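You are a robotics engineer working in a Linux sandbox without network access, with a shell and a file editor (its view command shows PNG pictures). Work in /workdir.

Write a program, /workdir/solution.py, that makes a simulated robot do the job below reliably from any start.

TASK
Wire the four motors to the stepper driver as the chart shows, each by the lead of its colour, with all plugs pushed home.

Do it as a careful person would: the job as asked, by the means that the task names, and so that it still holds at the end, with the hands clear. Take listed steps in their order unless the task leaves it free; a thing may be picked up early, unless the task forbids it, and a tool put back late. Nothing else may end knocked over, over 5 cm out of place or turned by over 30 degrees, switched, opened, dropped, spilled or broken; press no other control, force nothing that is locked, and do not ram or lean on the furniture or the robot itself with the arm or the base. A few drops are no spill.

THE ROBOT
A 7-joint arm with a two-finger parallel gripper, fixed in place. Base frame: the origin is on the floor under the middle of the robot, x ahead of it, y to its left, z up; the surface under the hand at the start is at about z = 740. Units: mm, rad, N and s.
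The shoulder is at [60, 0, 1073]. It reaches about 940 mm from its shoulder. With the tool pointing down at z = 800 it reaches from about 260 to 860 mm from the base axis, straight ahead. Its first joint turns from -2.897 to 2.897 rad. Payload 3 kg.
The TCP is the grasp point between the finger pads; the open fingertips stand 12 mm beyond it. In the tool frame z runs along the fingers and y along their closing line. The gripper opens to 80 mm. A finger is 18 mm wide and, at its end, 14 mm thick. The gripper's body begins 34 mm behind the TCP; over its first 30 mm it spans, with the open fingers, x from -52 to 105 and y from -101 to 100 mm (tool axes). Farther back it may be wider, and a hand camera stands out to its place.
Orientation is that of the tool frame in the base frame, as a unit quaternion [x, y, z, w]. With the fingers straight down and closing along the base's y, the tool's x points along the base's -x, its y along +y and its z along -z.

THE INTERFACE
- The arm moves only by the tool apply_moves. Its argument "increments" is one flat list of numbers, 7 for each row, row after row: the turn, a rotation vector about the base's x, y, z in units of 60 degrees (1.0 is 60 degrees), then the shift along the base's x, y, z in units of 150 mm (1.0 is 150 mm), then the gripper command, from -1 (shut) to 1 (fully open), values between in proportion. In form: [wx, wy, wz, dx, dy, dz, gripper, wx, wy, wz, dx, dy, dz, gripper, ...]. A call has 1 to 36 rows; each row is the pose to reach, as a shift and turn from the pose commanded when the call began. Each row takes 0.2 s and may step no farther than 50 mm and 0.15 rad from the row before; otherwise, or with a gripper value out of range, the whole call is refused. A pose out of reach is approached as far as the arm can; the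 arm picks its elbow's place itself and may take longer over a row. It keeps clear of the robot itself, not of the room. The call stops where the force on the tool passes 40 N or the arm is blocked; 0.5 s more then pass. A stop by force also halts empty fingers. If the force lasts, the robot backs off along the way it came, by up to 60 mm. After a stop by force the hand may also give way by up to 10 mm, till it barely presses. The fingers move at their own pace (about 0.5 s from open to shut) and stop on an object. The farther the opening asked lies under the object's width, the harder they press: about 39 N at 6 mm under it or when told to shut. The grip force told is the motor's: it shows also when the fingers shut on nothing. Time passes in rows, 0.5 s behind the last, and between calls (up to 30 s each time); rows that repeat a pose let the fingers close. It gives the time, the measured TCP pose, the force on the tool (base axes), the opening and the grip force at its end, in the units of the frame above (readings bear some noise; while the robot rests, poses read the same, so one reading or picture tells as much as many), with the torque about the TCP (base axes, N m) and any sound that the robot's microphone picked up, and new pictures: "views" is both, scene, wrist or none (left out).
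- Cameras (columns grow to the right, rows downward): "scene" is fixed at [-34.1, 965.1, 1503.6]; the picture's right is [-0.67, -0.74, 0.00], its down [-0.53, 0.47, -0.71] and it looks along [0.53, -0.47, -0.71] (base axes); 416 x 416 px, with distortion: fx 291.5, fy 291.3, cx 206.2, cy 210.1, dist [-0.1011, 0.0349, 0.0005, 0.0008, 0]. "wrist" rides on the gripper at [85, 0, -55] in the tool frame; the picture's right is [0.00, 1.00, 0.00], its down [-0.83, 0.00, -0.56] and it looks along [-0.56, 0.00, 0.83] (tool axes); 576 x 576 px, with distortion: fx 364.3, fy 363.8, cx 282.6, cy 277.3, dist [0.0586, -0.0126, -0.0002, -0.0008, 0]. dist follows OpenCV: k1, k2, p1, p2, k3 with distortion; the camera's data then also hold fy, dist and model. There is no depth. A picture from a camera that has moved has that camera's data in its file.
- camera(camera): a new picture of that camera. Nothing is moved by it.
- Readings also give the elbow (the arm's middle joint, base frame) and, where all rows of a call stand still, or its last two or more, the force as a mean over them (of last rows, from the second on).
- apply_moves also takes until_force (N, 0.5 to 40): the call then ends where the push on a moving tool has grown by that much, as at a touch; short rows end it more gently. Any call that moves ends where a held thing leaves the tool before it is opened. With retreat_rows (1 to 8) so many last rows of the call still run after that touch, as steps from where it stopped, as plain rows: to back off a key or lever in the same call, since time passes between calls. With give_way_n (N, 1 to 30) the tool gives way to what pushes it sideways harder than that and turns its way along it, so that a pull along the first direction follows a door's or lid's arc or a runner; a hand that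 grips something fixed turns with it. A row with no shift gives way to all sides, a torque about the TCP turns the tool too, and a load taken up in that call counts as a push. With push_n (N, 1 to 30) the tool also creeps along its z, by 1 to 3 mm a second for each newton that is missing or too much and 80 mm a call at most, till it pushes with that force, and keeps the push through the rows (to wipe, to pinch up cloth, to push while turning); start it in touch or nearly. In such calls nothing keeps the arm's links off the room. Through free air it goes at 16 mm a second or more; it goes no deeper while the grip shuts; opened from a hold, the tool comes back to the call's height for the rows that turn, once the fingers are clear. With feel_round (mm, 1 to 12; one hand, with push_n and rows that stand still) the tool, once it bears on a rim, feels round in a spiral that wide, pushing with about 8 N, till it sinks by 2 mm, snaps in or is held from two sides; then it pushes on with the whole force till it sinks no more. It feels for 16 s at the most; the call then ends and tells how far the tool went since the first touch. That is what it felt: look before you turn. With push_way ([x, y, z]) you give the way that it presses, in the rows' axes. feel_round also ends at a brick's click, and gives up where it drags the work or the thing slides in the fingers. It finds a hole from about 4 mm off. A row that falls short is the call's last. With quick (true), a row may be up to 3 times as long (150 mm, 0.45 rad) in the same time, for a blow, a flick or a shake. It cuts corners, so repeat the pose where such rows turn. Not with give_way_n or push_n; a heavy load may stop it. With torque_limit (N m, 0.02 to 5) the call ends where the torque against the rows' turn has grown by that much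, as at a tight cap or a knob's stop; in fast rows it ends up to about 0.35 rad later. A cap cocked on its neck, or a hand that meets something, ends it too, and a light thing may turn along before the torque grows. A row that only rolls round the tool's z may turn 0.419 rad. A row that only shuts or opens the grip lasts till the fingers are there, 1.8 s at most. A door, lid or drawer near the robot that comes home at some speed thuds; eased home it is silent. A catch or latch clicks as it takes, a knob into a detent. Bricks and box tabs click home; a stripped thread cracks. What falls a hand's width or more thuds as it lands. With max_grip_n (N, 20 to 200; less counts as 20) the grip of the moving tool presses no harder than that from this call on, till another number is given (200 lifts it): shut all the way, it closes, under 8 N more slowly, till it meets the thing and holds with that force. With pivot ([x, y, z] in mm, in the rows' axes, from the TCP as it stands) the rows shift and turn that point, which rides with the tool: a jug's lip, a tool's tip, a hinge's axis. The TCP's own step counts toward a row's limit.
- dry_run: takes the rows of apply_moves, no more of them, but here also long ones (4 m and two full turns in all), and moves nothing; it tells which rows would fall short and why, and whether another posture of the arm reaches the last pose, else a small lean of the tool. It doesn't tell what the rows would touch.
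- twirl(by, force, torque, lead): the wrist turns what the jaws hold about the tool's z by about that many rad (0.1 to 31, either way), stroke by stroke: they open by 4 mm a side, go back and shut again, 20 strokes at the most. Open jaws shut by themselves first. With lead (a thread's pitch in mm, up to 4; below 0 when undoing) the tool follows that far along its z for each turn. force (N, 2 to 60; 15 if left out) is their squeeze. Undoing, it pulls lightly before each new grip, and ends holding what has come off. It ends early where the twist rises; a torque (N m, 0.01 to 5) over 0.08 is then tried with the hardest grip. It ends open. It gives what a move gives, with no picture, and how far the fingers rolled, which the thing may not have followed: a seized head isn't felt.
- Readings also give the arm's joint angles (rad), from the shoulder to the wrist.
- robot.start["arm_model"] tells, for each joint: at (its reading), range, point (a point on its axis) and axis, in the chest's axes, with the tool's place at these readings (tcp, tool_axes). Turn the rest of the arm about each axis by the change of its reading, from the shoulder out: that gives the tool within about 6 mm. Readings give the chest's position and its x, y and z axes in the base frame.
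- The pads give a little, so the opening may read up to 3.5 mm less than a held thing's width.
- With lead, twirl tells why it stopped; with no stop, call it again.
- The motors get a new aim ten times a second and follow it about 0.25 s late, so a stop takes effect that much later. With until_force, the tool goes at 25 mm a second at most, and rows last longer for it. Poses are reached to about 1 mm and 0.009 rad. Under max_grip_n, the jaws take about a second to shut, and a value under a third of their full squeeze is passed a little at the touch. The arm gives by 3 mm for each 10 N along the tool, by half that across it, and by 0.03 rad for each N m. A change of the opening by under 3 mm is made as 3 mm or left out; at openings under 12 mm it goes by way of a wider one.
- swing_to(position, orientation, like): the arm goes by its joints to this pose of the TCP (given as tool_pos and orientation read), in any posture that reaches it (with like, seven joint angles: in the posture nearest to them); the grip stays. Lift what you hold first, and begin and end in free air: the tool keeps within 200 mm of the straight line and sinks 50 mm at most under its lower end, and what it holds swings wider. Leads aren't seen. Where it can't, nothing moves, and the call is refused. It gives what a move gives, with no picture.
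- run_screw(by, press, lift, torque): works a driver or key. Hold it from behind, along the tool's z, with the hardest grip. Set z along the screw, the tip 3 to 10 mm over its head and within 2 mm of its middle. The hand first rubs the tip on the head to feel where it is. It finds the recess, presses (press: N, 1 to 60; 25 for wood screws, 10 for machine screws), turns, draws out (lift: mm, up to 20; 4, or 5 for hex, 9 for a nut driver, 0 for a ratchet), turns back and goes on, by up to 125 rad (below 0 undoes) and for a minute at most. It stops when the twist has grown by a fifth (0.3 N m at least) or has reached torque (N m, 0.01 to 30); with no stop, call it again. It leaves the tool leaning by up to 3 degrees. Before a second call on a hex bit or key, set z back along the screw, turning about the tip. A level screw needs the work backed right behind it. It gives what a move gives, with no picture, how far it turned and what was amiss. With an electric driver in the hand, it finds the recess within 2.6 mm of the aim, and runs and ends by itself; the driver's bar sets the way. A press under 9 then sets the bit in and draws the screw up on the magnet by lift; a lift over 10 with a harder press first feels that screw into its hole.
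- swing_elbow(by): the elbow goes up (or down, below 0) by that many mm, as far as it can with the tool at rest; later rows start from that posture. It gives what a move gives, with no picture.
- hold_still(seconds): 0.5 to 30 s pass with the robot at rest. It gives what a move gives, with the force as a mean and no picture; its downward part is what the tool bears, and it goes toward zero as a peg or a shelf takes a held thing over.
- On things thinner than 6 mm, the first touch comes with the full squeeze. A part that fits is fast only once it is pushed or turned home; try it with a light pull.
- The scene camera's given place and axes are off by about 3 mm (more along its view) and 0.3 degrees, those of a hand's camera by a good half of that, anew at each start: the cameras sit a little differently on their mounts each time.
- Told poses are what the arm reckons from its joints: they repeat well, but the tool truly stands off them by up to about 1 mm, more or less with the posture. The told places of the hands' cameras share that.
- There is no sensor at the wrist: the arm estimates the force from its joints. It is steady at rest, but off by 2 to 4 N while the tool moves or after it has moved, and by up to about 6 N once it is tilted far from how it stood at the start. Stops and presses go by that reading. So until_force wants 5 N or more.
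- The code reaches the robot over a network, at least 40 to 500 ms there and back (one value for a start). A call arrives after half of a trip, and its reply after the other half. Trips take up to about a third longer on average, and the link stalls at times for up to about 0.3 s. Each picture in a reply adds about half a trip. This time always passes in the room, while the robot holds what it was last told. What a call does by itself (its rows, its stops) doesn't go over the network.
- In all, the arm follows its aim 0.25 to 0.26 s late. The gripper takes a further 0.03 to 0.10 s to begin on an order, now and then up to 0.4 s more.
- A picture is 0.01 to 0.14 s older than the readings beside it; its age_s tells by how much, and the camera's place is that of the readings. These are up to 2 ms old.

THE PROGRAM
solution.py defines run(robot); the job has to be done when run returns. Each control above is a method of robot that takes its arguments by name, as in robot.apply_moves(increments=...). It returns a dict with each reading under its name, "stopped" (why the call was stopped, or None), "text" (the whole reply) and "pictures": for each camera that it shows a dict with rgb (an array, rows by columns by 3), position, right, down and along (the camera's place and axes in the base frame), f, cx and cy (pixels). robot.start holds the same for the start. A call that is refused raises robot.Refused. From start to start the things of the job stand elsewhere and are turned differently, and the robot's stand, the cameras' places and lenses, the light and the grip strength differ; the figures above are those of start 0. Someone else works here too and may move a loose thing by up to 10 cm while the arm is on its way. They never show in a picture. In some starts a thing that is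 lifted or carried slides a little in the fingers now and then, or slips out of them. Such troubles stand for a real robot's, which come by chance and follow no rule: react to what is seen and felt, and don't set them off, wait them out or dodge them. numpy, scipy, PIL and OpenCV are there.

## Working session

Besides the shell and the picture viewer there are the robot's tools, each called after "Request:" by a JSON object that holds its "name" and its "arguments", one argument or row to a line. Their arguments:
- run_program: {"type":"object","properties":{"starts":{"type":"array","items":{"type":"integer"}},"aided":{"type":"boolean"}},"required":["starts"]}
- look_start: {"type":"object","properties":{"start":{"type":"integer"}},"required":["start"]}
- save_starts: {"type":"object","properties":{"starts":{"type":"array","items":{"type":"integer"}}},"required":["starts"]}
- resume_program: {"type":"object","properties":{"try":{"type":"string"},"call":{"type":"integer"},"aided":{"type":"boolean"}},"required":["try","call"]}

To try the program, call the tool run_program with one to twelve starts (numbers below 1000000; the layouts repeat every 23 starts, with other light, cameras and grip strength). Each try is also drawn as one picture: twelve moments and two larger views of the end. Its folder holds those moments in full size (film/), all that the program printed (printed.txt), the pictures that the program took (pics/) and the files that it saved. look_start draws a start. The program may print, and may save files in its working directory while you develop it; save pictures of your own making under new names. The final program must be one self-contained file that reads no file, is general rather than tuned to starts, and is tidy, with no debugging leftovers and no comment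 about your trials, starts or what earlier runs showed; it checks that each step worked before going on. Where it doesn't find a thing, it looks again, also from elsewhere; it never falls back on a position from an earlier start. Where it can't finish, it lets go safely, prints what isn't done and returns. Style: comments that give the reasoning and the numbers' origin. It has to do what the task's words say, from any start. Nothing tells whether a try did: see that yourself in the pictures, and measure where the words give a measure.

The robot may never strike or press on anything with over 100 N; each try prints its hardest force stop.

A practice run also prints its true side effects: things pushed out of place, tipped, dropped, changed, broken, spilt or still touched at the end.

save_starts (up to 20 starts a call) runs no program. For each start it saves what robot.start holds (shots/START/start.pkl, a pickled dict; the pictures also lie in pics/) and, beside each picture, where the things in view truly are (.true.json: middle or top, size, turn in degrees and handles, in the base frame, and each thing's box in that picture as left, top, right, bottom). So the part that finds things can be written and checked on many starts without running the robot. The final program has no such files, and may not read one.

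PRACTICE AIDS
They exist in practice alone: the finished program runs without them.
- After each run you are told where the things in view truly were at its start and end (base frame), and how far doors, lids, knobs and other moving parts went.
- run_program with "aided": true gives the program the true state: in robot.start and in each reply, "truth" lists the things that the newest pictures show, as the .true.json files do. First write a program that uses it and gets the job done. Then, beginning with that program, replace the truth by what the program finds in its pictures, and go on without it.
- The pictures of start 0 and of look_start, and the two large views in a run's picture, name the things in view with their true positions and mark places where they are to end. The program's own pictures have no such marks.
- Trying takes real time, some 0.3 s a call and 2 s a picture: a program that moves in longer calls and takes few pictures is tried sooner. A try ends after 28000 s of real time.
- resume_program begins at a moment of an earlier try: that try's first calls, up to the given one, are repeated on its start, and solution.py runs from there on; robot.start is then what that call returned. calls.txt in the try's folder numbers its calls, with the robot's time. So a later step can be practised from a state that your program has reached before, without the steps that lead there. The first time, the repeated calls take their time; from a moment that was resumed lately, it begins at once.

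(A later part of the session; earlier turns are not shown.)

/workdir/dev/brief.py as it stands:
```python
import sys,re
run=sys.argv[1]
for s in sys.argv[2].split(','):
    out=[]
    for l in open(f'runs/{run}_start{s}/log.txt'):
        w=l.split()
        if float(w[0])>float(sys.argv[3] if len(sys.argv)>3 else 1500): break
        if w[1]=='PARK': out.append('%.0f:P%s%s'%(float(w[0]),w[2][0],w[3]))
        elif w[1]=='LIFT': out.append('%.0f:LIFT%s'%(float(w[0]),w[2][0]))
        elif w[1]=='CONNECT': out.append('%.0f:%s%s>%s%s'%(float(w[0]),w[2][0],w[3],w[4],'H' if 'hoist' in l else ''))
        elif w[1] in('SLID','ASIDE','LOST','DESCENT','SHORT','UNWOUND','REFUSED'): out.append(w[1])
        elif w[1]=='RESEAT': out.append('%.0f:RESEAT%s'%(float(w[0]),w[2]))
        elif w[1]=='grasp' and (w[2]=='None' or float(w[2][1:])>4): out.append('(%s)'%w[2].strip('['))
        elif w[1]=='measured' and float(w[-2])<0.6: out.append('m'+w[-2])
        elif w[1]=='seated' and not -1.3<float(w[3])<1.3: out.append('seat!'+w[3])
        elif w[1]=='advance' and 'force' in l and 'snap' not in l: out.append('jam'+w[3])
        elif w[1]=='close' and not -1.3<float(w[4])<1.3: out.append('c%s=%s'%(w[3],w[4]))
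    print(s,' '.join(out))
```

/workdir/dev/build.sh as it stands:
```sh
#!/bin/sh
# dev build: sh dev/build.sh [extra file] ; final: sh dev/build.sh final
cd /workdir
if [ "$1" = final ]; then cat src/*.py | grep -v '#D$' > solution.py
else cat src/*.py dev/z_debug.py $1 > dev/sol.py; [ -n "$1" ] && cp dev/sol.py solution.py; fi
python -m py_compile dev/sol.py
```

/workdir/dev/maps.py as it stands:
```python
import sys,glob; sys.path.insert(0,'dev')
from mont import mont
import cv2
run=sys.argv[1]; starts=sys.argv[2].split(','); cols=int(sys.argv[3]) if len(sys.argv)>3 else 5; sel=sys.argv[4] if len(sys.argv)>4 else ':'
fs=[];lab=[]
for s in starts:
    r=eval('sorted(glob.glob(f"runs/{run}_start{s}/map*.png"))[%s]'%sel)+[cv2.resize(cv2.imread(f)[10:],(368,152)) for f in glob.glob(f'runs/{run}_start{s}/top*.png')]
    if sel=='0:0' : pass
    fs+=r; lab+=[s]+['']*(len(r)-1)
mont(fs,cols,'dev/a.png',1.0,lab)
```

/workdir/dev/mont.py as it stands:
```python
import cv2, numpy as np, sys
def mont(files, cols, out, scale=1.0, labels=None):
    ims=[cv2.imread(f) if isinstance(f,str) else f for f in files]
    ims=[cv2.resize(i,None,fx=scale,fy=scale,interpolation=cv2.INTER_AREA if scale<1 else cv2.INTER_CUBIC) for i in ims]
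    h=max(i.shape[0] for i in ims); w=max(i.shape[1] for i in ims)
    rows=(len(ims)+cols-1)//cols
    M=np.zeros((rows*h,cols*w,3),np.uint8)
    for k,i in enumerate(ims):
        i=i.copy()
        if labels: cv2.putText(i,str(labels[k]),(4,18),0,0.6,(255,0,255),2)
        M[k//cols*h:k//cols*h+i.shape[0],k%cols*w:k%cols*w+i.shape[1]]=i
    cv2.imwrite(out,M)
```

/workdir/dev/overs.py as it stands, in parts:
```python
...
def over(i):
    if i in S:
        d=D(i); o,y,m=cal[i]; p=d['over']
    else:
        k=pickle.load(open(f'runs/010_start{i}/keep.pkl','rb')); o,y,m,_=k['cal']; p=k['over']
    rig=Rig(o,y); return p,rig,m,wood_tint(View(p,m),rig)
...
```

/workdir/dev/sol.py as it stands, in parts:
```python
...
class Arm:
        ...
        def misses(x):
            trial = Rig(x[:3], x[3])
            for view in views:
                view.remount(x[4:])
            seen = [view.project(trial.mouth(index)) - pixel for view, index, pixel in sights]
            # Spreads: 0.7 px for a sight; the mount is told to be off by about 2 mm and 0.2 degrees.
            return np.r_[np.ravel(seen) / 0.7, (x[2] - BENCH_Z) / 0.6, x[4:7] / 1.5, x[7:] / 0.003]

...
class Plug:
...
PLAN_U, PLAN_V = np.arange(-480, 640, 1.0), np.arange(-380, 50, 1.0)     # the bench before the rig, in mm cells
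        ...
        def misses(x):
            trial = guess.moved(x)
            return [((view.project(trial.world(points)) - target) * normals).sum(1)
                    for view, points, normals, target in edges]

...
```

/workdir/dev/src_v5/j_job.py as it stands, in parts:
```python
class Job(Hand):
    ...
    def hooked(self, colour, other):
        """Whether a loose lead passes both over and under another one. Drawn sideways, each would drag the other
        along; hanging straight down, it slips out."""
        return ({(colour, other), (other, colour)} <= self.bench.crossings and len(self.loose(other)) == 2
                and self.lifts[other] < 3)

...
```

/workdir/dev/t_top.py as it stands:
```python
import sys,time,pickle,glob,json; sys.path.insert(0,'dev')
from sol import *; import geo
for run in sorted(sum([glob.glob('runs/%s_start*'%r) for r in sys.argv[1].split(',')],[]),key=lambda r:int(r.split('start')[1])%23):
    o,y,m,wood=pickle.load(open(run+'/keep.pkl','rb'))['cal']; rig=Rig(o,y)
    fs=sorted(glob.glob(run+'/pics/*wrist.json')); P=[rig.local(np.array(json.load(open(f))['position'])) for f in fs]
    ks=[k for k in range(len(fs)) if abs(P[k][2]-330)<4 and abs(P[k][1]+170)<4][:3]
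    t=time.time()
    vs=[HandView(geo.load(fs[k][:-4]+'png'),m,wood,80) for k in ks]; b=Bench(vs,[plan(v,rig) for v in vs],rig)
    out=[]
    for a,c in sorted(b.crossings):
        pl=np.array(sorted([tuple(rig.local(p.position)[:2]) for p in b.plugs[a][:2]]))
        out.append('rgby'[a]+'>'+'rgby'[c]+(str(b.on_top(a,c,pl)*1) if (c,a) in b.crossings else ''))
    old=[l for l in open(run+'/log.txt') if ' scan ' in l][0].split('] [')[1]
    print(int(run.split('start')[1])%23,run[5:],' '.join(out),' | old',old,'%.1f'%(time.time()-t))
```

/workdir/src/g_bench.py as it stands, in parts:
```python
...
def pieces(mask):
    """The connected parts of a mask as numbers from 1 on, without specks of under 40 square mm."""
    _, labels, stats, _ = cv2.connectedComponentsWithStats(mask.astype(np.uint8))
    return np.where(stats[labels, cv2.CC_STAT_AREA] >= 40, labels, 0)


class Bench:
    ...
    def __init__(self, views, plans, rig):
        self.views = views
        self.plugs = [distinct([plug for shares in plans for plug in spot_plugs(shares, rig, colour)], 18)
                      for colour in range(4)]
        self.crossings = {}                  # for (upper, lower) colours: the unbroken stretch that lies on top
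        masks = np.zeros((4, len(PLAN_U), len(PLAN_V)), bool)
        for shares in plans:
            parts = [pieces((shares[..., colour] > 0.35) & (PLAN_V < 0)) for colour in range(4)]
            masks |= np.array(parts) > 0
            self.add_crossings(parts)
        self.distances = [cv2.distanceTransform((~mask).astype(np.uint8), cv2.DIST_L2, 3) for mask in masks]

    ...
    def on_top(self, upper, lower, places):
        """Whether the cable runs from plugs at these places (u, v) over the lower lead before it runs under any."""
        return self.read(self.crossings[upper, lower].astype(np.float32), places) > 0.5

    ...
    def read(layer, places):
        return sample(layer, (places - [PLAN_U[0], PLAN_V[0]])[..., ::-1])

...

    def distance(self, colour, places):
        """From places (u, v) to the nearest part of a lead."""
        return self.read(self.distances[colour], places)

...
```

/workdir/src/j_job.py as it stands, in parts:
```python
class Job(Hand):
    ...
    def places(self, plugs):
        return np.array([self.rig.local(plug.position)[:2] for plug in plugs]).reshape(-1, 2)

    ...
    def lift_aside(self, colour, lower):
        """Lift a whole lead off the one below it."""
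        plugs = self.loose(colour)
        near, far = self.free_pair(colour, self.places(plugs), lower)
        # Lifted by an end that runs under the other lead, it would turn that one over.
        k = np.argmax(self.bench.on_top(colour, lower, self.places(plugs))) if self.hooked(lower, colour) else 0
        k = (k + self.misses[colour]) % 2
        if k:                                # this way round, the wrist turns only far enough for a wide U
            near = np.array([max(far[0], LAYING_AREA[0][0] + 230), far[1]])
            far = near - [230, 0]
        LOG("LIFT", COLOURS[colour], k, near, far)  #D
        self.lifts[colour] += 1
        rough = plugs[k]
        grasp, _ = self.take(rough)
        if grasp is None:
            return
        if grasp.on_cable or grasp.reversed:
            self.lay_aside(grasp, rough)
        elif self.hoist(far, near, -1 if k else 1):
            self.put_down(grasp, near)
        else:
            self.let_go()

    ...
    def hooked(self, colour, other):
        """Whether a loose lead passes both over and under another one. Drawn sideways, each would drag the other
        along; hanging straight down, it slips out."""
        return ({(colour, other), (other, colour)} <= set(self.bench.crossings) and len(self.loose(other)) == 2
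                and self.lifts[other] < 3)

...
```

View /workdir/dev/b.png

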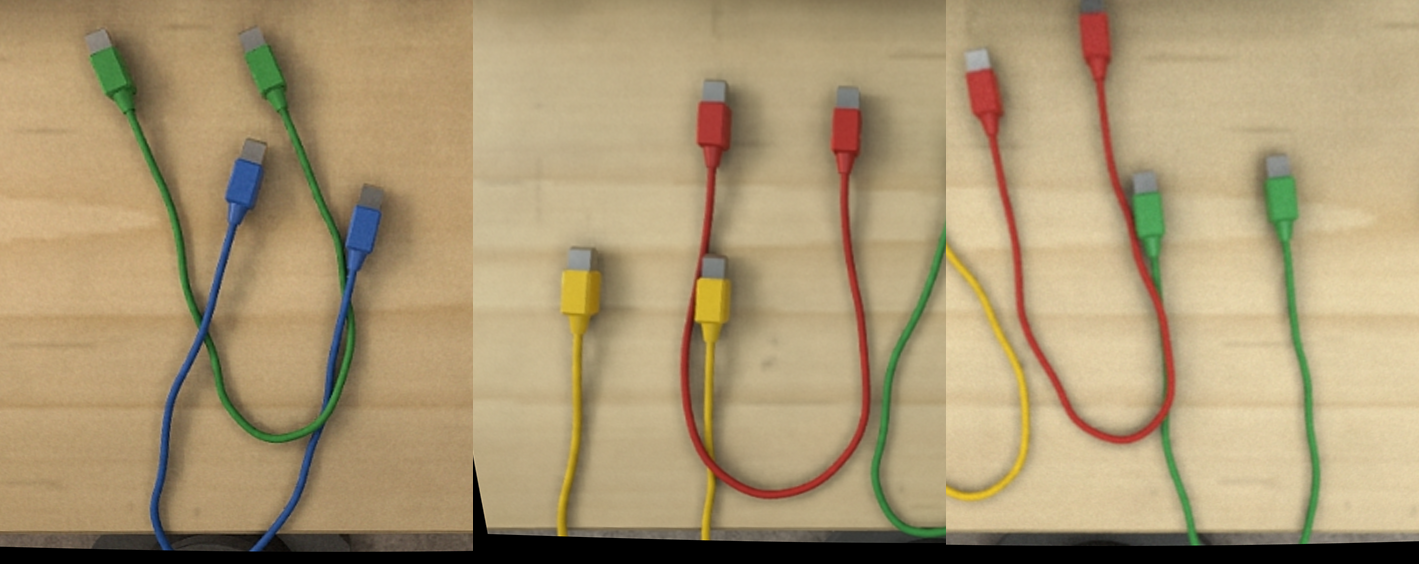

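View /workdir/dev/a.png

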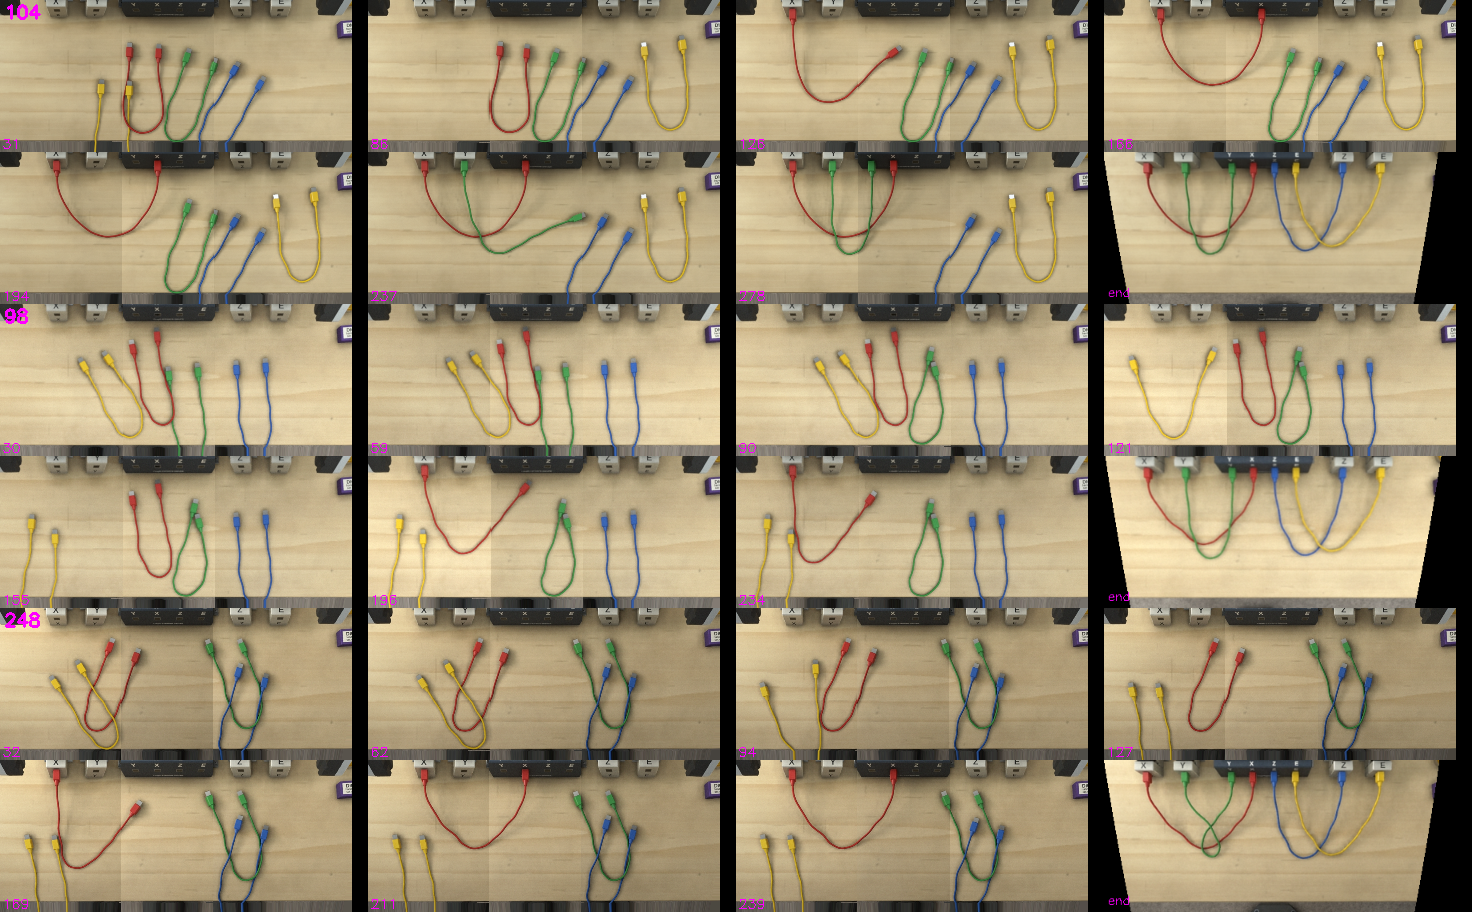

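```bash
cd /workdir && cp dev/src_v5/g_bench.py src/g_bench.py && python - <<'EOF'
def sub(f,a,b):
    s=open(f).read(); assert s.count(a)==1,(f,a,s.count(a)); open(f,'w').write(s.replace(a,b))
sub('src/g_bench.py','''        self.distances = [''','''        self.stretches = [pieces(mask) for mask in masks]
        self.distances = [''')
sub('src/g_bench.py','''    def distance(self, colour, places):
''','''    def open_stretch(self, colour, place):
        """How much of a lead (square mm) is seen from its plug at a place (u, v) on, till it runs under another."""
        labels = self.stretches[colour]
        label = labels[np.abs(PLAN_U - place[0]).argmin(), np.abs(PLAN_V - place[1]).argmin()]
        return (labels == label).sum() if label else 0

    def distance(self, colour, places):
''')
sub('src/j_job.py','''        # Lifted by an end that runs under the other lead, it would turn that one over.
        k = np.argmax(self.bench.on_top(colour, lower, self.places(plugs))) if self.hooked(lower, colour) else 0
        k = (k + self.misses[colour]) % 2
''','''        # Lifted by an end that soon runs under the other lead, it would turn that one over.
        left, right = (self.bench.open_stretch(colour, place) for place in self.places(plugs))
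        k = ((self.hooked(lower, colour) and right > left) + self.misses[colour]) % 2
''')
sub('src/j_job.py','''<= set(self.bench.crossings) and''','''<= self.bench.crossings and''')
sub('dev/t_top.py','''str(b.on_top(a,c,pl)*1)''','''str([int(b.open_stretch(a,q)) for q in pl])''')
EOF
sh dev/build.sh; python dev/t_top.py 023,022
```

```text
0 023_start138 r>g[2477, 1530] g>r[1639, 2328]  | old g>r r>g 3.4
0 023_start161 r>g[2582, 1501] g>r[1561, 2286]  | old g>r r>g 3.4
0 022_start92 r>g[2339, 1428] g>r[1542, 2199]  | old g>r r>g 3.5
0 022_start115 r>g[2481, 1407] g>r[1479, 2128]  | old g>r r>g 3.3
2 023_start140 r>g[2651, 1126] g>r[1491, 2154]  | old g>r r>g 3.6
2 023_start163 r>g[2768, 1151] g>r[1496, 2226]  | old g>r r>g 3.3
2 022_start117 r>g[2679, 1119] g>r[1503, 2267]  | old r>g g>r 3.3
2 022_start94 r>g[2684, 1135] g>r[1593, 2418]  | old r>g g>r 3.8
6 023_start98 r>g[3968, 3968] g>r[867, 1798]  | old g>r r>g 4.3
12 023_start104 r>y[4131, 4131] y>r[1427, 1050]  | old r>y y>r 4.0
15 023_start153 g>b[2349, 1413] b>g[1193, 1877]  | old g>b b>g 3.5
15 022_start130 g>b[2662, 1482] b>g[1267, 2017]  | old g>b b>g 3.8
15 022_start107 g>b[2442, 1422] b>g[1152, 1870]  | old g>b b>g 3.5
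18 023_start248 g>b[1607, 1552] b>g[1689, 1187] y>r  | old g>b b>g y>r 3.0
18 023_start202 g>b[1502, 1471] b>g[1638, 1121] y>r  | old g>b b>g y>r 3.2
18 023_start225 g>b[1520, 1477] b>g[1614, 1100] y>r  | old g>b b>g y>r 3.3
18 022_start179 g>b[1413, 1377] b>g[1490, 1037] y>r  | old g>b b>g y>r 3.5
18 022_start133 g>b[1485, 1437] b>g[1551, 1061] y>r  | old g>b b>g y>r 2.9
18 022_start110 g>b[1436, 1408] b>g[1698, 1059] y>r  | old g>b b>g y>r 3.1
18 022_start156 g>b[1381, 1340] b>g[1581, 932] y>r  | old g>b b>g y>r 3.1
20 023_start158 r>g[1835, 2005] g>r[1168, 2599]  | old g>r r>g 3.6
20 023_start181 r>g[1940, 2187] g>r[1246, 2751]  | old g>r r>g 3.2
20 022_start135 r>g[1834, 2093] g>r[1197, 2625]  | old g>r r>g 3.8
20 022_start112 r>g[1882, 2144] g>r[1230, 2746]  | old g>r r>g 3.4
```

```bash
cd /workdir && sh dev/build.sh dev/r_none.py
```

```text
(no output)
```

Request:
{"name": "run_program", "arguments": {
  "starts": [299,322,301,324,305,314,337,319,342,300,302,304]
}}

```text
start 299: the program ran to its end; ended at 812 s after 322 calls; force stops 0; side effects: none; picture: runs/024_start299/film.png
truly, at the start (base frame, mm): motor lead middle [409.0, 433.0, 744.0]; lead plug middle [438.0, 559.0, 747.0], turned -30.0 degrees; lead plug middle [499.0, 521.0, 747.0], turned -31.0 degrees; motor lead middle [478.0, 378.0, 744.0]; lead plug middle [553.0, 478.0, 747.0], turned -56.0 degrees; lead plug middle [600.0, 423.0, 747.0], turned -51.0 degrees; motor lead middle [603.0, 245.0, 743.0]; lead plug middle [640.0, 367.0, 747.0], turned -33.0 degrees; lead plug middle [700.0, 328.0, 747.0], turned -33.0 degrees; motor lead middle [167.0, 625.0, 743.0]; lead plug middle [277.0, 691.0, 747.0], turned -75.0 degrees; lead plug middle [295.0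, 621.0, 747.0], turned -75.0 degrees
truly, at the end (base frame, mm): motor lead middle [348.0, 585.0, 754.0]; lead plug middle [332.0, 750.0, 772.0], turned -45.0 degrees; lead plug middle [509.0, 573.0, 772.0], turned -45.0 degrees; motor lead middle [346.0, 569.0, 753.0]; lead plug middle [396.0, 686.0, 772.0], turned -45.0 degrees; lead plug middle [474.0, 609.0, 772.0], turned -45.0 degrees; motor lead middle [518.0, 399.0, 755.0]; lead plug middle [545.0, 538.0, 772.0], turned -45.0 degrees; lead plug middle [658.0, 425.0, 772.0], turned -45.0 degrees; motor lead middle [569.0, 354.0, 755.0]; lead plug middle [580.0, 503.0, 772.0], turned -45.0 degrees; lead plug middle [722.0, 361.0, 772.0], turned -45.0 degrees
All eight plugs are home.

start 322: the program ran to its end; ended at 601 s after 273 calls; force stops 0; side effects: none; picture: runs/024_start322/film.png
truly, at the start (base frame, mm): motor lead middle [410.0, 432.0, 744.0]; lead plug middle [438.0, 559.0, 747.0], turned -30.0 degrees; lead plug middle [499.0, 520.0, 747.0], turned -31.0 degrees; motor lead middle [478.0, 378.0, 744.0]; lead plug middle [553.0, 478.0, 747.0], turned -56.0 degrees; lead plug middle [600.0, 423.0, 747.0], turned -51.0 degrees; motor lead middle [603.0, 245.0, 743.0]; lead plug middle [640.0, 367.0, 747.0], turned -33.0 degrees; lead plug middle [700.0, 328.0, 747.0], turned -33.0 degrees; motor lead middle [167.0, 625.0, 743.0]; lead plug middle [277.0, 691.0, 747.0], turned -75.0 degrees; lead plug middle [295.0, 621.0, 747.0], turned -75.0 degrees
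truly, at the end (base frame, mm): motor lead middle [345.0, 588.0, 757.0]; lead plug middle [509.0, 573.0, 772.0], turned 135.0 degrees; lead plug middle [333.0, 750.0, 772.0], turned 135.0 degrees; motor lead middle [347.0, 567.0, 755.0]; lead plug middle [396.0, 686.0, 772.0], turned -45.0 degrees; lead plug middle [474.0, 609.0, 772.0], turned -45.0 degrees; motor lead middle [518.0, 398.0, 755.0]; lead plug middle [545.0, 538.0, 772.0], turned -45.0 degrees; lead plug middle [658.0, 424.0, 772.0], turned -45.0 degrees; motor lead middle [569.0, 354.0, 755.0]; lead plug middle [580.0, 502.0, 772.0], turned -45.0 degrees; lead plug middle [722.0, 361.0, 772.0], turned -45.0 degrees
All eight plugs are home.

start 301: the program ran to its end; ended at 674 s after 325 calls; force stops 0; side effects: none; picture: runs/024_start301/film.png
truly, at the start (base frame, mm): motor lead middle [380.0, 318.0, 745.0]; lead plug middle [382.0, 446.0, 747.0], turned -17.0 degrees; lead plug middle [450.0, 424.0, 747.0], turned -18.0 degrees; motor lead middle [385.0, 279.0, 744.0]; lead plug middle [479.0, 362.0, 747.0], turned -65.0 degrees; lead plug middle [513.0, 300.0, 747.0], turned -66.0 degrees; motor lead middle [376.0, 136.0, 740.0]; lead plug middle [444.0, 241.0, 747.0], turned -51.0 degrees; lead plug middle [488.0, 195.0, 747.0], turned -46.0 degrees; motor lead middle [157.0, 462.0, 743.0]; lead plug middle [201.0, 581.0, 747.0], turned -37.0 degrees; lead plug middle [259.0, 538.0, 747.0], turned -37.0 degrees
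truly, at the end (base frame, mm): motor lead middle [314.0, 479.0, 755.0]; lead plug middle [297.0, 644.0, 772.0], turned -45.0 degrees; lead plug middle [474.0, 467.0, 772.0], turned -45.0 degrees; motor lead middle [313.0, 459.0, 755.0]; lead plug middle [361.0, 580.0, 772.0], turned -45.0 degrees; lead plug middle [438.0, 502.0, 773.0], turned -45.0 degrees; motor lead middle [482.0, 293.0, 755.0]; lead plug middle [509.0, 432.0, 772.0], turned -45.0 degrees; lead plug middle [623.0, 319.0, 772.0], turned -45.0 degrees; motor lead middle [534.0, 247.0, 756.0]; lead plug middle [545.0, 396.0, 772.0], turned -45.0 degrees; lead plug middle [686.0, 255.0, 772.0], turned -45.0 degrees
All eight plugs are home.

start 324: the program ran to its end; ended at 598 s after 280 calls; force stops 0; side effects: none; picture: runs/024_start324/film.png
truly, at the start (base frame, mm): motor lead middle [380.0, 318.0, 745.0]; lead plug middle [382.0, 446.0, 747.0], turned -17.0 degrees; lead plug middle [450.0, 424.0, 747.0], turned -18.0 degrees; motor lead middle [385.0, 279.0, 744.0]; lead plug middle [479.0, 362.0, 747.0], turned -65.0 degrees; lead plug middle [513.0, 300.0, 747.0], turned -66.0 degrees; motor lead middle [376.0, 136.0, 740.0]; lead plug middle [444.0, 241.0, 747.0], turned -51.0 degrees; lead plug middle [488.0, 195.0, 747.0], turned -46.0 degrees; motor lead middle [157.0, 462.0, 743.0]; lead plug middle [202.0, 581.0, 747.0], turned -37.0 degrees; lead plug middle [259.0, 538.0, 747.0], turned -37.0 degrees
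truly, at the end (base frame, mm): motor lead middle [311.0, 481.0, 754.0]; lead plug middle [297.0, 644.0, 772.0], turned -45.0 degrees; lead plug middle [474.0, 467.0, 772.0], turned -45.0 degrees; motor lead middle [311.0, 462.0, 754.0]; lead plug middle [361.0, 580.0, 772.0], turned -45.0 degrees; lead plug middle [439.0, 502.0, 772.0], turned -45.0 degrees; motor lead middle [482.0, 292.0, 755.0]; lead plug middle [509.0, 432.0, 772.0], turned -45.0 degrees; lead plug middle [623.0, 319.0, 772.0], turned -45.0 degrees; motor lead middle [534.0, 247.0, 756.0]; lead plug middle [545.0, 396.0, 772.0], turned -45.0 degrees; lead plug middle [686.0, 255.0, 772.0], turned -45.0 degrees
All eight plugs are home.

start 305: the program ran to its end; ended at 547 s after 255 calls; force stops 0; side effects: none; picture: runs/024_start305/film.png
truly, at the start (base frame, mm): motor lead middle [458.0, 391.0, 745.0]; lead plug middle [492.0, 504.0, 747.0], turned -35.0 degrees; lead plug middle [556.0, 483.0, 747.0], turned -40.0 degrees; motor lead middle [461.0, 276.0, 743.0]; lead plug middle [509.0, 395.0, 747.0], turned -38.0 degrees; lead plug middle [565.0, 350.0, 747.0], turned -38.0 degrees; motor lead middle [586.0, 168.0, 743.0]; lead plug middle [639.0, 285.0, 747.0], turned -41.0 degrees; lead plug middle [694.0, 238.0, 747.0], turned -41.0 degrees; motor lead middle [368.0, 429.0, 743.0]; lead plug middle [374.0, 562.0, 747.0], turned -16.0 degrees; lead plug middle [429.0, 531.0, 747.0], turned -10.0 degrees
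truly, at the end (base frame, mm): motor lead middle [417.0, 516.0, 755.0]; lead plug middle [403.0, 679.0, 772.0], turned -45.0 degrees; lead plug middle [580.0, 502.0, 772.0], turned -45.0 degrees; motor lead middle [419.0, 494.0, 755.0]; lead plug middle [467.0, 616.0, 772.0], turned -45.0 degrees; lead plug middle [544.0, 538.0, 772.0], turned -45.0 degrees; motor lead middle [589.0, 328.0, 755.0]; lead plug middle [615.0, 467.0, 772.0], turned -45.0 degrees; lead plug middle [729.0, 354.0, 772.0], turned -45.0 degrees; motor lead middle [640.0, 283.0, 755.0]; lead plug middle [651.0, 431.0, 772.0], turned -45.0 degrees; lead plug middle [792.0, 290.0, 772.0], turned -45.0 degrees
All eight plugs are home.

start 314: the program ran to its end; ended at 650 s after 263 calls; force stops 0; side effects: none; picture: runs/024_start314/film.png
truly, at the start (base frame, mm): motor lead middle [400.0, 338.0, 743.0]; lead plug middle [465.0, 448.0, 747.0], turned -47.0 degrees; lead plug middle [514.0, 396.0, 747.0], turned -47.0 degrees; motor lead middle [525.0, 215.0, 744.0]; lead plug middle [546.0, 338.0, 747.0], turned -25.0 degrees; lead plug middle [602.0, 316.0, 747.0], turned -24.0 degrees; motor lead middle [586.0, 206.0, 744.0]; lead plug middle [715.0, 251.0, 747.0], turned -82.0 degrees; lead plug middle [701.0, 173.0, 747.0], turned -86.0 degrees; motor lead middle [285.0, 416.0, 743.0]; lead plug middle [323.0, 539.0, 747.0], turned -33.0 degrees; lead plug middle [383.0, 499.0, 747.0], turned -33.0 degrees
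truly, at the end (base frame, mm): motor lead middle [381.0, 481.0, 755.0]; lead plug middle [368.0, 644.0, 772.0], turned -45.0 degrees; lead plug middle [545.0, 467.0, 772.0], turned -45.0 degrees; motor lead middle [381.0, 461.0, 756.0]; lead plug middle [432.0, 580.0, 772.0], turned -45.0 degrees; lead plug middle [509.0, 502.0, 772.0], turned -45.0 degrees; motor lead middle [553.0, 296.0, 751.0]; lead plug middle [580.0, 432.0, 772.0], turned -45.0 degrees; lead plug middle [693.0, 318.0, 772.0], turned -45.0 degrees; motor lead middle [605.0, 247.0, 755.0]; lead plug middle [616.0, 396.0, 772.0], turned -45.0 degrees; lead plug middle [757.0, 255.0, 772.0], turned -45.0 degrees
All eight plugs are home.

start 337: the program ran to its end; ended at 652 s after 292 calls; force stops 0; side effects: none; picture: runs/024_start337/film.png
truly, at the start (base frame, mm): motor lead middle [400.0, 338.0, 743.0]; lead plug middle [465.0, 448.0, 747.0], turned -47.0 degrees; lead plug middle [514.0, 396.0, 747.0], turned -47.0 degrees; motor lead middle [525.0, 215.0, 744.0]; lead plug middle [546.0, 338.0, 747.0], turned -25.0 degrees; lead plug middle [602.0, 317.0, 747.0], turned -24.0 degrees; motor lead middle [586.0, 207.0, 744.0]; lead plug middle [715.0, 251.0, 747.0], turned -82.0 degrees; lead plug middle [701.0, 173.0, 747.0], turned -86.0 degrees; motor lead middle [285.0, 417.0, 743.0]; lead plug middle [322.0, 539.0, 747.0], turned -33.0 degrees; lead plug middle [383.0, 499.0, 747.0], turned -33.0 degrees
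truly, at the end (base frame, mm): motor lead middle [381.0, 481.0, 756.0]; lead plug middle [368.0, 644.0, 772.0], turned -45.0 degrees; lead plug middle [545.0, 467.0, 772.0], turned -45.0 degrees; motor lead middle [381.0, 461.0, 756.0]; lead plug middle [431.0, 580.0, 772.0], turned -45.0 degrees; lead plug middle [509.0, 503.0, 772.0], turned -45.0 degrees; motor lead middle [553.0, 297.0, 751.0]; lead plug middle [580.0, 432.0, 772.0], turned -45.0 degrees; lead plug middle [693.0, 319.0, 772.0], turned -45.0 degrees; motor lead middle [605.0, 247.0, 755.0]; lead plug middle [616.0, 396.0, 772.0], turned -45.0 degrees; lead plug middle [757.0, 255.0, 772.0], turned -45.0 degrees
All eight plugs are home.

start 319: the program ran to its end; ended at 684 s after 309 calls; force stops 0; side effects: none; picture: runs/024_start319/film.png
truly, at the start (base frame, mm): motor lead middle [435.0, 467.0, 744.0]; lead plug middle [415.0, 594.0, 747.0], turned -6.0 degrees; lead plug middle [481.0, 584.0, 747.0], turned -5.0 degrees; motor lead middle [476.0, 381.0, 744.0]; lead plug middle [567.0, 469.0, 747.0], turned -62.0 degrees; lead plug middle [602.0, 405.0, 747.0], turned -61.0 degrees; motor lead middle [521.0, 174.0, 743.0]; lead plug middle [548.0, 299.0, 747.0], turned -29.0 degrees; lead plug middle [611.0, 264.0, 747.0], turned -29.0 degrees; motor lead middle [274.0, 549.0, 743.0]; lead plug middle [304.0, 673.0, 747.0], turned -30.0 degrees; lead plug middle [366.0, 637.0, 747.0], turned -30.0 degrees
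truly, at the end (base frame, mm): motor lead middle [346.0, 587.0, 754.0]; lead plug middle [332.0, 750.0, 772.0], turned -45.0 degrees; lead plug middle [509.0, 573.0, 772.0], turned -45.0 degrees; motor lead middle [348.0, 565.0, 755.0]; lead plug middle [396.0, 686.0, 772.0], turned -45.0 degrees; lead plug middle [474.0, 609.0, 772.0], turned -45.0 degrees; motor lead middle [518.0, 399.0, 755.0]; lead plug middle [545.0, 538.0, 772.0], turned -45.0 degrees; lead plug middle [658.0, 425.0, 772.0], turned -45.0 degrees; motor lead middle [570.0, 352.0, 756.0]; lead plug middle [579.0, 502.0, 773.0], turned -45.0 degrees; lead plug middle [722.0, 361.0, 772.0], turned -45.0 degrees
All eight plugs are home.

start 342: the program ran to its end; ended at 567 s after 268 calls; force stops 0; side effects: none; picture: runs/024_start342/film.png
truly, at the start (base frame, mm): motor lead middle [435.0, 467.0, 744.0]; lead plug middle [415.0, 594.0, 747.0], turned -6.0 degrees; lead plug middle [481.0, 584.0, 747.0], turned -5.0 degrees; motor lead middle [476.0, 381.0, 744.0]; lead plug middle [567.0, 469.0, 747.0], turned -62.0 degrees; lead plug middle [602.0, 405.0, 747.0], turned -61.0 degrees; motor lead middle [521.0, 174.0, 743.0]; lead plug middle [548.0, 299.0, 747.0], turned -29.0 degrees; lead plug middle [611.0, 264.0, 747.0], turned -29.0 degrees; motor lead middle [274.0, 549.0, 743.0]; lead plug middle [304.0, 673.0, 747.0], turned -30.0 degrees; lead plug middle [366.0, 637.0, 747.0], turned -30.0 degrees
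truly, at the end (base frame, mm): motor lead middle [346.0, 587.0, 755.0]; lead plug middle [332.0, 750.0, 772.0], turned -45.0 degrees; lead plug middle [509.0, 573.0, 772.0], turned -45.0 degrees; motor lead middle [348.0, 565.0, 755.0]; lead plug middle [396.0, 686.0, 772.0], turned -45.0 degrees; lead plug middle [474.0, 609.0, 772.0], turned -45.0 degrees; motor lead middle [518.0, 399.0, 755.0]; lead plug middle [545.0, 538.0, 772.0], turned -45.0 degrees; lead plug middle [658.0, 425.0, 772.0], turned -45.0 degrees; motor lead middle [569.0, 354.0, 755.0]; lead plug middle [580.0, 502.0, 772.0], turned -45.0 degrees; lead plug middle [722.0, 361.0, 772.0], turned -45.0 degrees
All eight plugs are home.

start 300: the program ran to its end; ended at 573 s after 234 calls; force stops 0; side effects: none; picture: runs/024_start300/film.png
truly, at the start (base frame, mm): motor lead middle [365.0, 496.0, 743.0]; lead plug middle [443.0, 605.0, 747.0], turned -75.0 degrees; lead plug middle [461.0, 536.0, 747.0], turned -75.0 degrees; motor lead middle [494.0, 330.0, 743.0]; lead plug middle [577.0, 426.0, 747.0], turned -61.0 degrees; lead plug middle [616.0, 366.0, 747.0], turned -54.0 degrees; motor lead middle [409.0, 294.0, 744.0]; lead plug middle [526.0, 351.0, 747.0], turned -76.0 degrees; lead plug middle [530.0, 290.0, 749.0], turned -75.0 degrees; motor lead middle [251.0, 417.0, 741.0]; lead plug middle [260.0, 544.0, 747.0], turned -20.0 degrees; lead plug middle [327.0, 519.0, 747.0], turned -20.0 degrees
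truly, at the end (base frame, mm): motor lead middle [394.0, 544.0, 755.0]; lead plug middle [368.0, 715.0, 772.0], turned -45.0 degrees; lead plug middle [545.0, 538.0, 772.0], turned -45.0 degrees; motor lead middle [383.0, 529.0, 755.0]; lead plug middle [431.0, 651.0, 772.0], turned -45.0 degrees; lead plug middle [509.0, 573.0, 771.0], turned -45.0 degrees; motor lead middle [554.0, 363.0, 755.0]; lead plug middle [580.0, 502.0, 772.0], turned -45.0 degrees; lead plug middle [693.0, 389.0, 772.0], turned -45.0 degrees; motor lead middle [604.0, 319.0, 755.0]; lead plug middle [615.0, 467.0, 772.0], turned -45.0 degrees; lead plug middle [757.0, 326.0, 772.0], turned -45.0 degrees
All eight plugs are home.

start 302: the program ran to its end; ended at 510 s after 207 calls; force stops 0; side effects: none; picture: runs/024_start302/film.png
truly, at the start (base frame, mm): motor lead middle [443.0, 235.0, 744.0]; lead plug middle [515.0, 341.0, 747.0], turned -51.0 degrees; lead plug middle [561.0, 285.0, 747.0], turned -50.0 degrees; motor lead middle [525.0, 236.0, 743.0]; lead plug middle [605.0, 335.0, 747.0], turned -55.0 degrees; lead plug middle [646.0, 276.0, 747.0], turned -56.0 degrees; motor lead middle [610.0, 59.0, 743.0]; lead plug middle [619.0, 187.0, 747.0], turned -20.0 degrees; lead plug middle [687.0, 162.0, 747.0], turned -20.0 degrees; motor lead middle [338.0, 467.0, 743.0]; lead plug middle [357.0, 594.0, 747.0], turned -25.0 degrees; lead plug middle [422.0, 563.0, 747.0], turned -25.0 degrees
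truly, at the end (base frame, mm): motor lead middle [417.0, 445.0, 756.0]; lead plug middle [403.0, 609.0, 772.0], turned -45.0 degrees; lead plug middle [580.0, 432.0, 772.0], turned -45.0 degrees; motor lead middle [419.0, 422.0, 756.0]; lead plug middle [467.0, 545.0, 772.0], turned -45.0 degrees; lead plug middle [545.0, 467.0, 772.0], turned -45.0 degrees; motor lead middle [589.0, 257.0, 755.0]; lead plug middle [615.0, 396.0, 772.0], turned -45.0 degrees; lead plug middle [729.0, 283.0, 772.0], turned -45.0 degrees; motor lead middle [640.0, 212.0, 756.0]; lead plug middle [651.0, 361.0, 772.0], turned -45.0 degrees; lead plug middle [792.0, 220.0, 772.0], turned -45.0 degrees
All eight plugs are home.

start 304: the program ran to its end; ended at 501 s after 228 calls; force stops 0; side effects: none; picture: runs/024_start304/film.png
truly, at the start (base frame, mm): motor lead middle [353.0, 426.0, 743.0]; lead plug middle [423.0, 533.0, 747.0], turned -45.0 degrees; lead plug middle [469.0, 478.0, 747.0], turned -50.0 degrees; motor lead middle [426.0, 344.0, 743.0]; lead plug middle [503.0, 446.0, 747.0], turned -54.0 degrees; lead plug middle [546.0, 388.0, 747.0], turned -54.0 degrees; motor lead middle [453.0, 168.0, 743.0]; lead plug middle [539.0, 263.0, 747.0], turned -59.0 degrees; lead plug middle [577.0, 201.0, 747.0], turned -59.0 degrees; motor lead middle [246.0, 410.0, 744.0]; lead plug middle [265.0, 543.0, 747.0], turned -17.0 degrees; lead plug middle [304.0, 510.0, 747.0], turned -11.0 degrees
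truly, at the end (base frame, mm): motor lead middle [346.0, 516.0, 755.0]; lead plug middle [333.0, 679.0, 772.0], turned -45.0 degrees; lead plug middle [509.0, 503.0, 772.0], turned -45.0 degrees; motor lead middle [348.0, 493.0, 756.0]; lead plug middle [396.0, 616.0, 772.0], turned -45.0 degrees; lead plug middle [474.0, 538.0, 772.0], turned -45.0 degrees; motor lead middle [518.0, 328.0, 755.0]; lead plug middle [545.0, 467.0, 772.0], turned -45.0 degrees; lead plug middle [658.0, 354.0, 772.0], turned -45.0 degrees; motor lead middle [569.0, 283.0, 755.0]; lead plug middle [580.0, 431.0, 772.0], turned -45.0 degrees; lead plug middle [722.0, 290.0, 772.0], turned -45.0 degrees
All eight plugs are home.
```

```bash
cd /workdir; python dev/brief.py 024 299,322,301,324,305,314,337,319,342,300,302,304; python dev/maps.py 024 299,322,301,324,305,319,342 4 0:3
```

```text
299 34:LIFTg 103:LIFTg (6.82) 177:Py0 229:Py1 278:r0>0H LOST 321:r0>0H jam4.92 ASIDE 394:r1>3 437:r0>0 481:g0>1 525:g0>2 (6.37) ASIDE 562:g0>2 606:b0>4 649:b0>6 694:y0>5H 760:y0>7 seat!1.32
322 31:LIFTg 84:Pg0 118:LIFTg 174:Py0 206:Py1 239:r0>0 286:r0>3 325:g0>1H 382:g0>2 420:b0>4 457:b0>6 497:y0>5H 555:y0>7
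301 UNWOUND 36:LIFTg 85:LIFTg (15.0) 118:LIFTr (4.14) 174:Pg1 205:Pg0 236:Py0 266:Py1 297:r1>3 334:r0>0 371:g0>1 LOST LOST 395:g0>1 431:g0>2 468:b0>4 503:b0>6 541:y0>5H 595:y0>7 seat!8.08 c7=7.59 c7=7.56 642:RESEAT7
324 31:LIFTg 82:LIFTg (12.5) UNWOUND 143:Py0 174:Py1 207:r0>0 SLID ASIDE 245:r1>3 286:r0>0 326:g0>1H 381:g0>2 417:b0>4 453:b0>6 491:y0>5H UNWOUND 552:y0>7
305 31:LIFTg 81:Pg0 (13.0) 114:Py0 146:Py1 180:r0>0 (10.6) ASIDE LOST 211:r0>0 252:r0>3 292:g0>1 331:g0>2 370:b0>4 406:b0>6 446:y0>5H 502:y0>7
314 34:Py0 71:Py1 108:r0>0 154:r0>3 201:LIFTb 257:LIFTb (7.00) 318:g0>1 361:g0>2 (5.00) ASIDE 400:g0>2 445:b0>4 489:b0>6 535:y0>5H 598:y0>7
337 32:Py0 66:Py1 101:r0>0 143:r0>3 185:LIFTb 237:LIFTb 295:g0>1 335:g0>2 (6.37) ASIDE 366:g0>2 405:b0>4H UNWOUND 472:b0>6 SLID ASIDE 507:b0>6 548:y0>5H 606:y0>7
319 31:LIFTg 82:Pg0 116:Py0 150:Py1 187:r1>3 (14.6) DESCENT SHORT 212:r1>3 (15.2) DESCENT 237:r0>0 (6.37) ASIDE 271:r1>3 (5.00) ASIDE 305:r0>0 344:r0>3 384:g0>1 422:g0>2 462:b0>4 500:b0>6 541:y0>5H SLID ASIDE 598:y0>5 638:y0>7
342 31:LIFTg 81:Pg0 114:Py0 144:Py1 178:r1>3 (15.4) DESCENT 201:r1>3 (16.0) ASIDE 236:r0>0 275:r0>3 314:g0>1 352:g0>2 389:b0>4 426:b0>6 465:y0>5H jam9.94 522:y0>7
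300 34:Py0 72:Py1 108:r0>0 156:r0>3 203:Pb1 239:Pb0 276:g0>1 323:g0>2 368:b0>4 411:b0>6 457:y0>5H 521:y0>7
302 34:Py0 74:Py1 114:r0>0 158:r0>3 205:g0>1 251:g0>2 297:b0>4 341:b0>6 386:y0>5H seat!-2.43 UNWOUND 458:y0>7
304 32:Py0 66:Py1 100:r0>0 143:r0>3 185:g0>1 228:g0>2 270:b0>4 SLID ASIDE 308:b0>4 347:b0>6 388:y0>5H UNWOUND 454:y0>7
```

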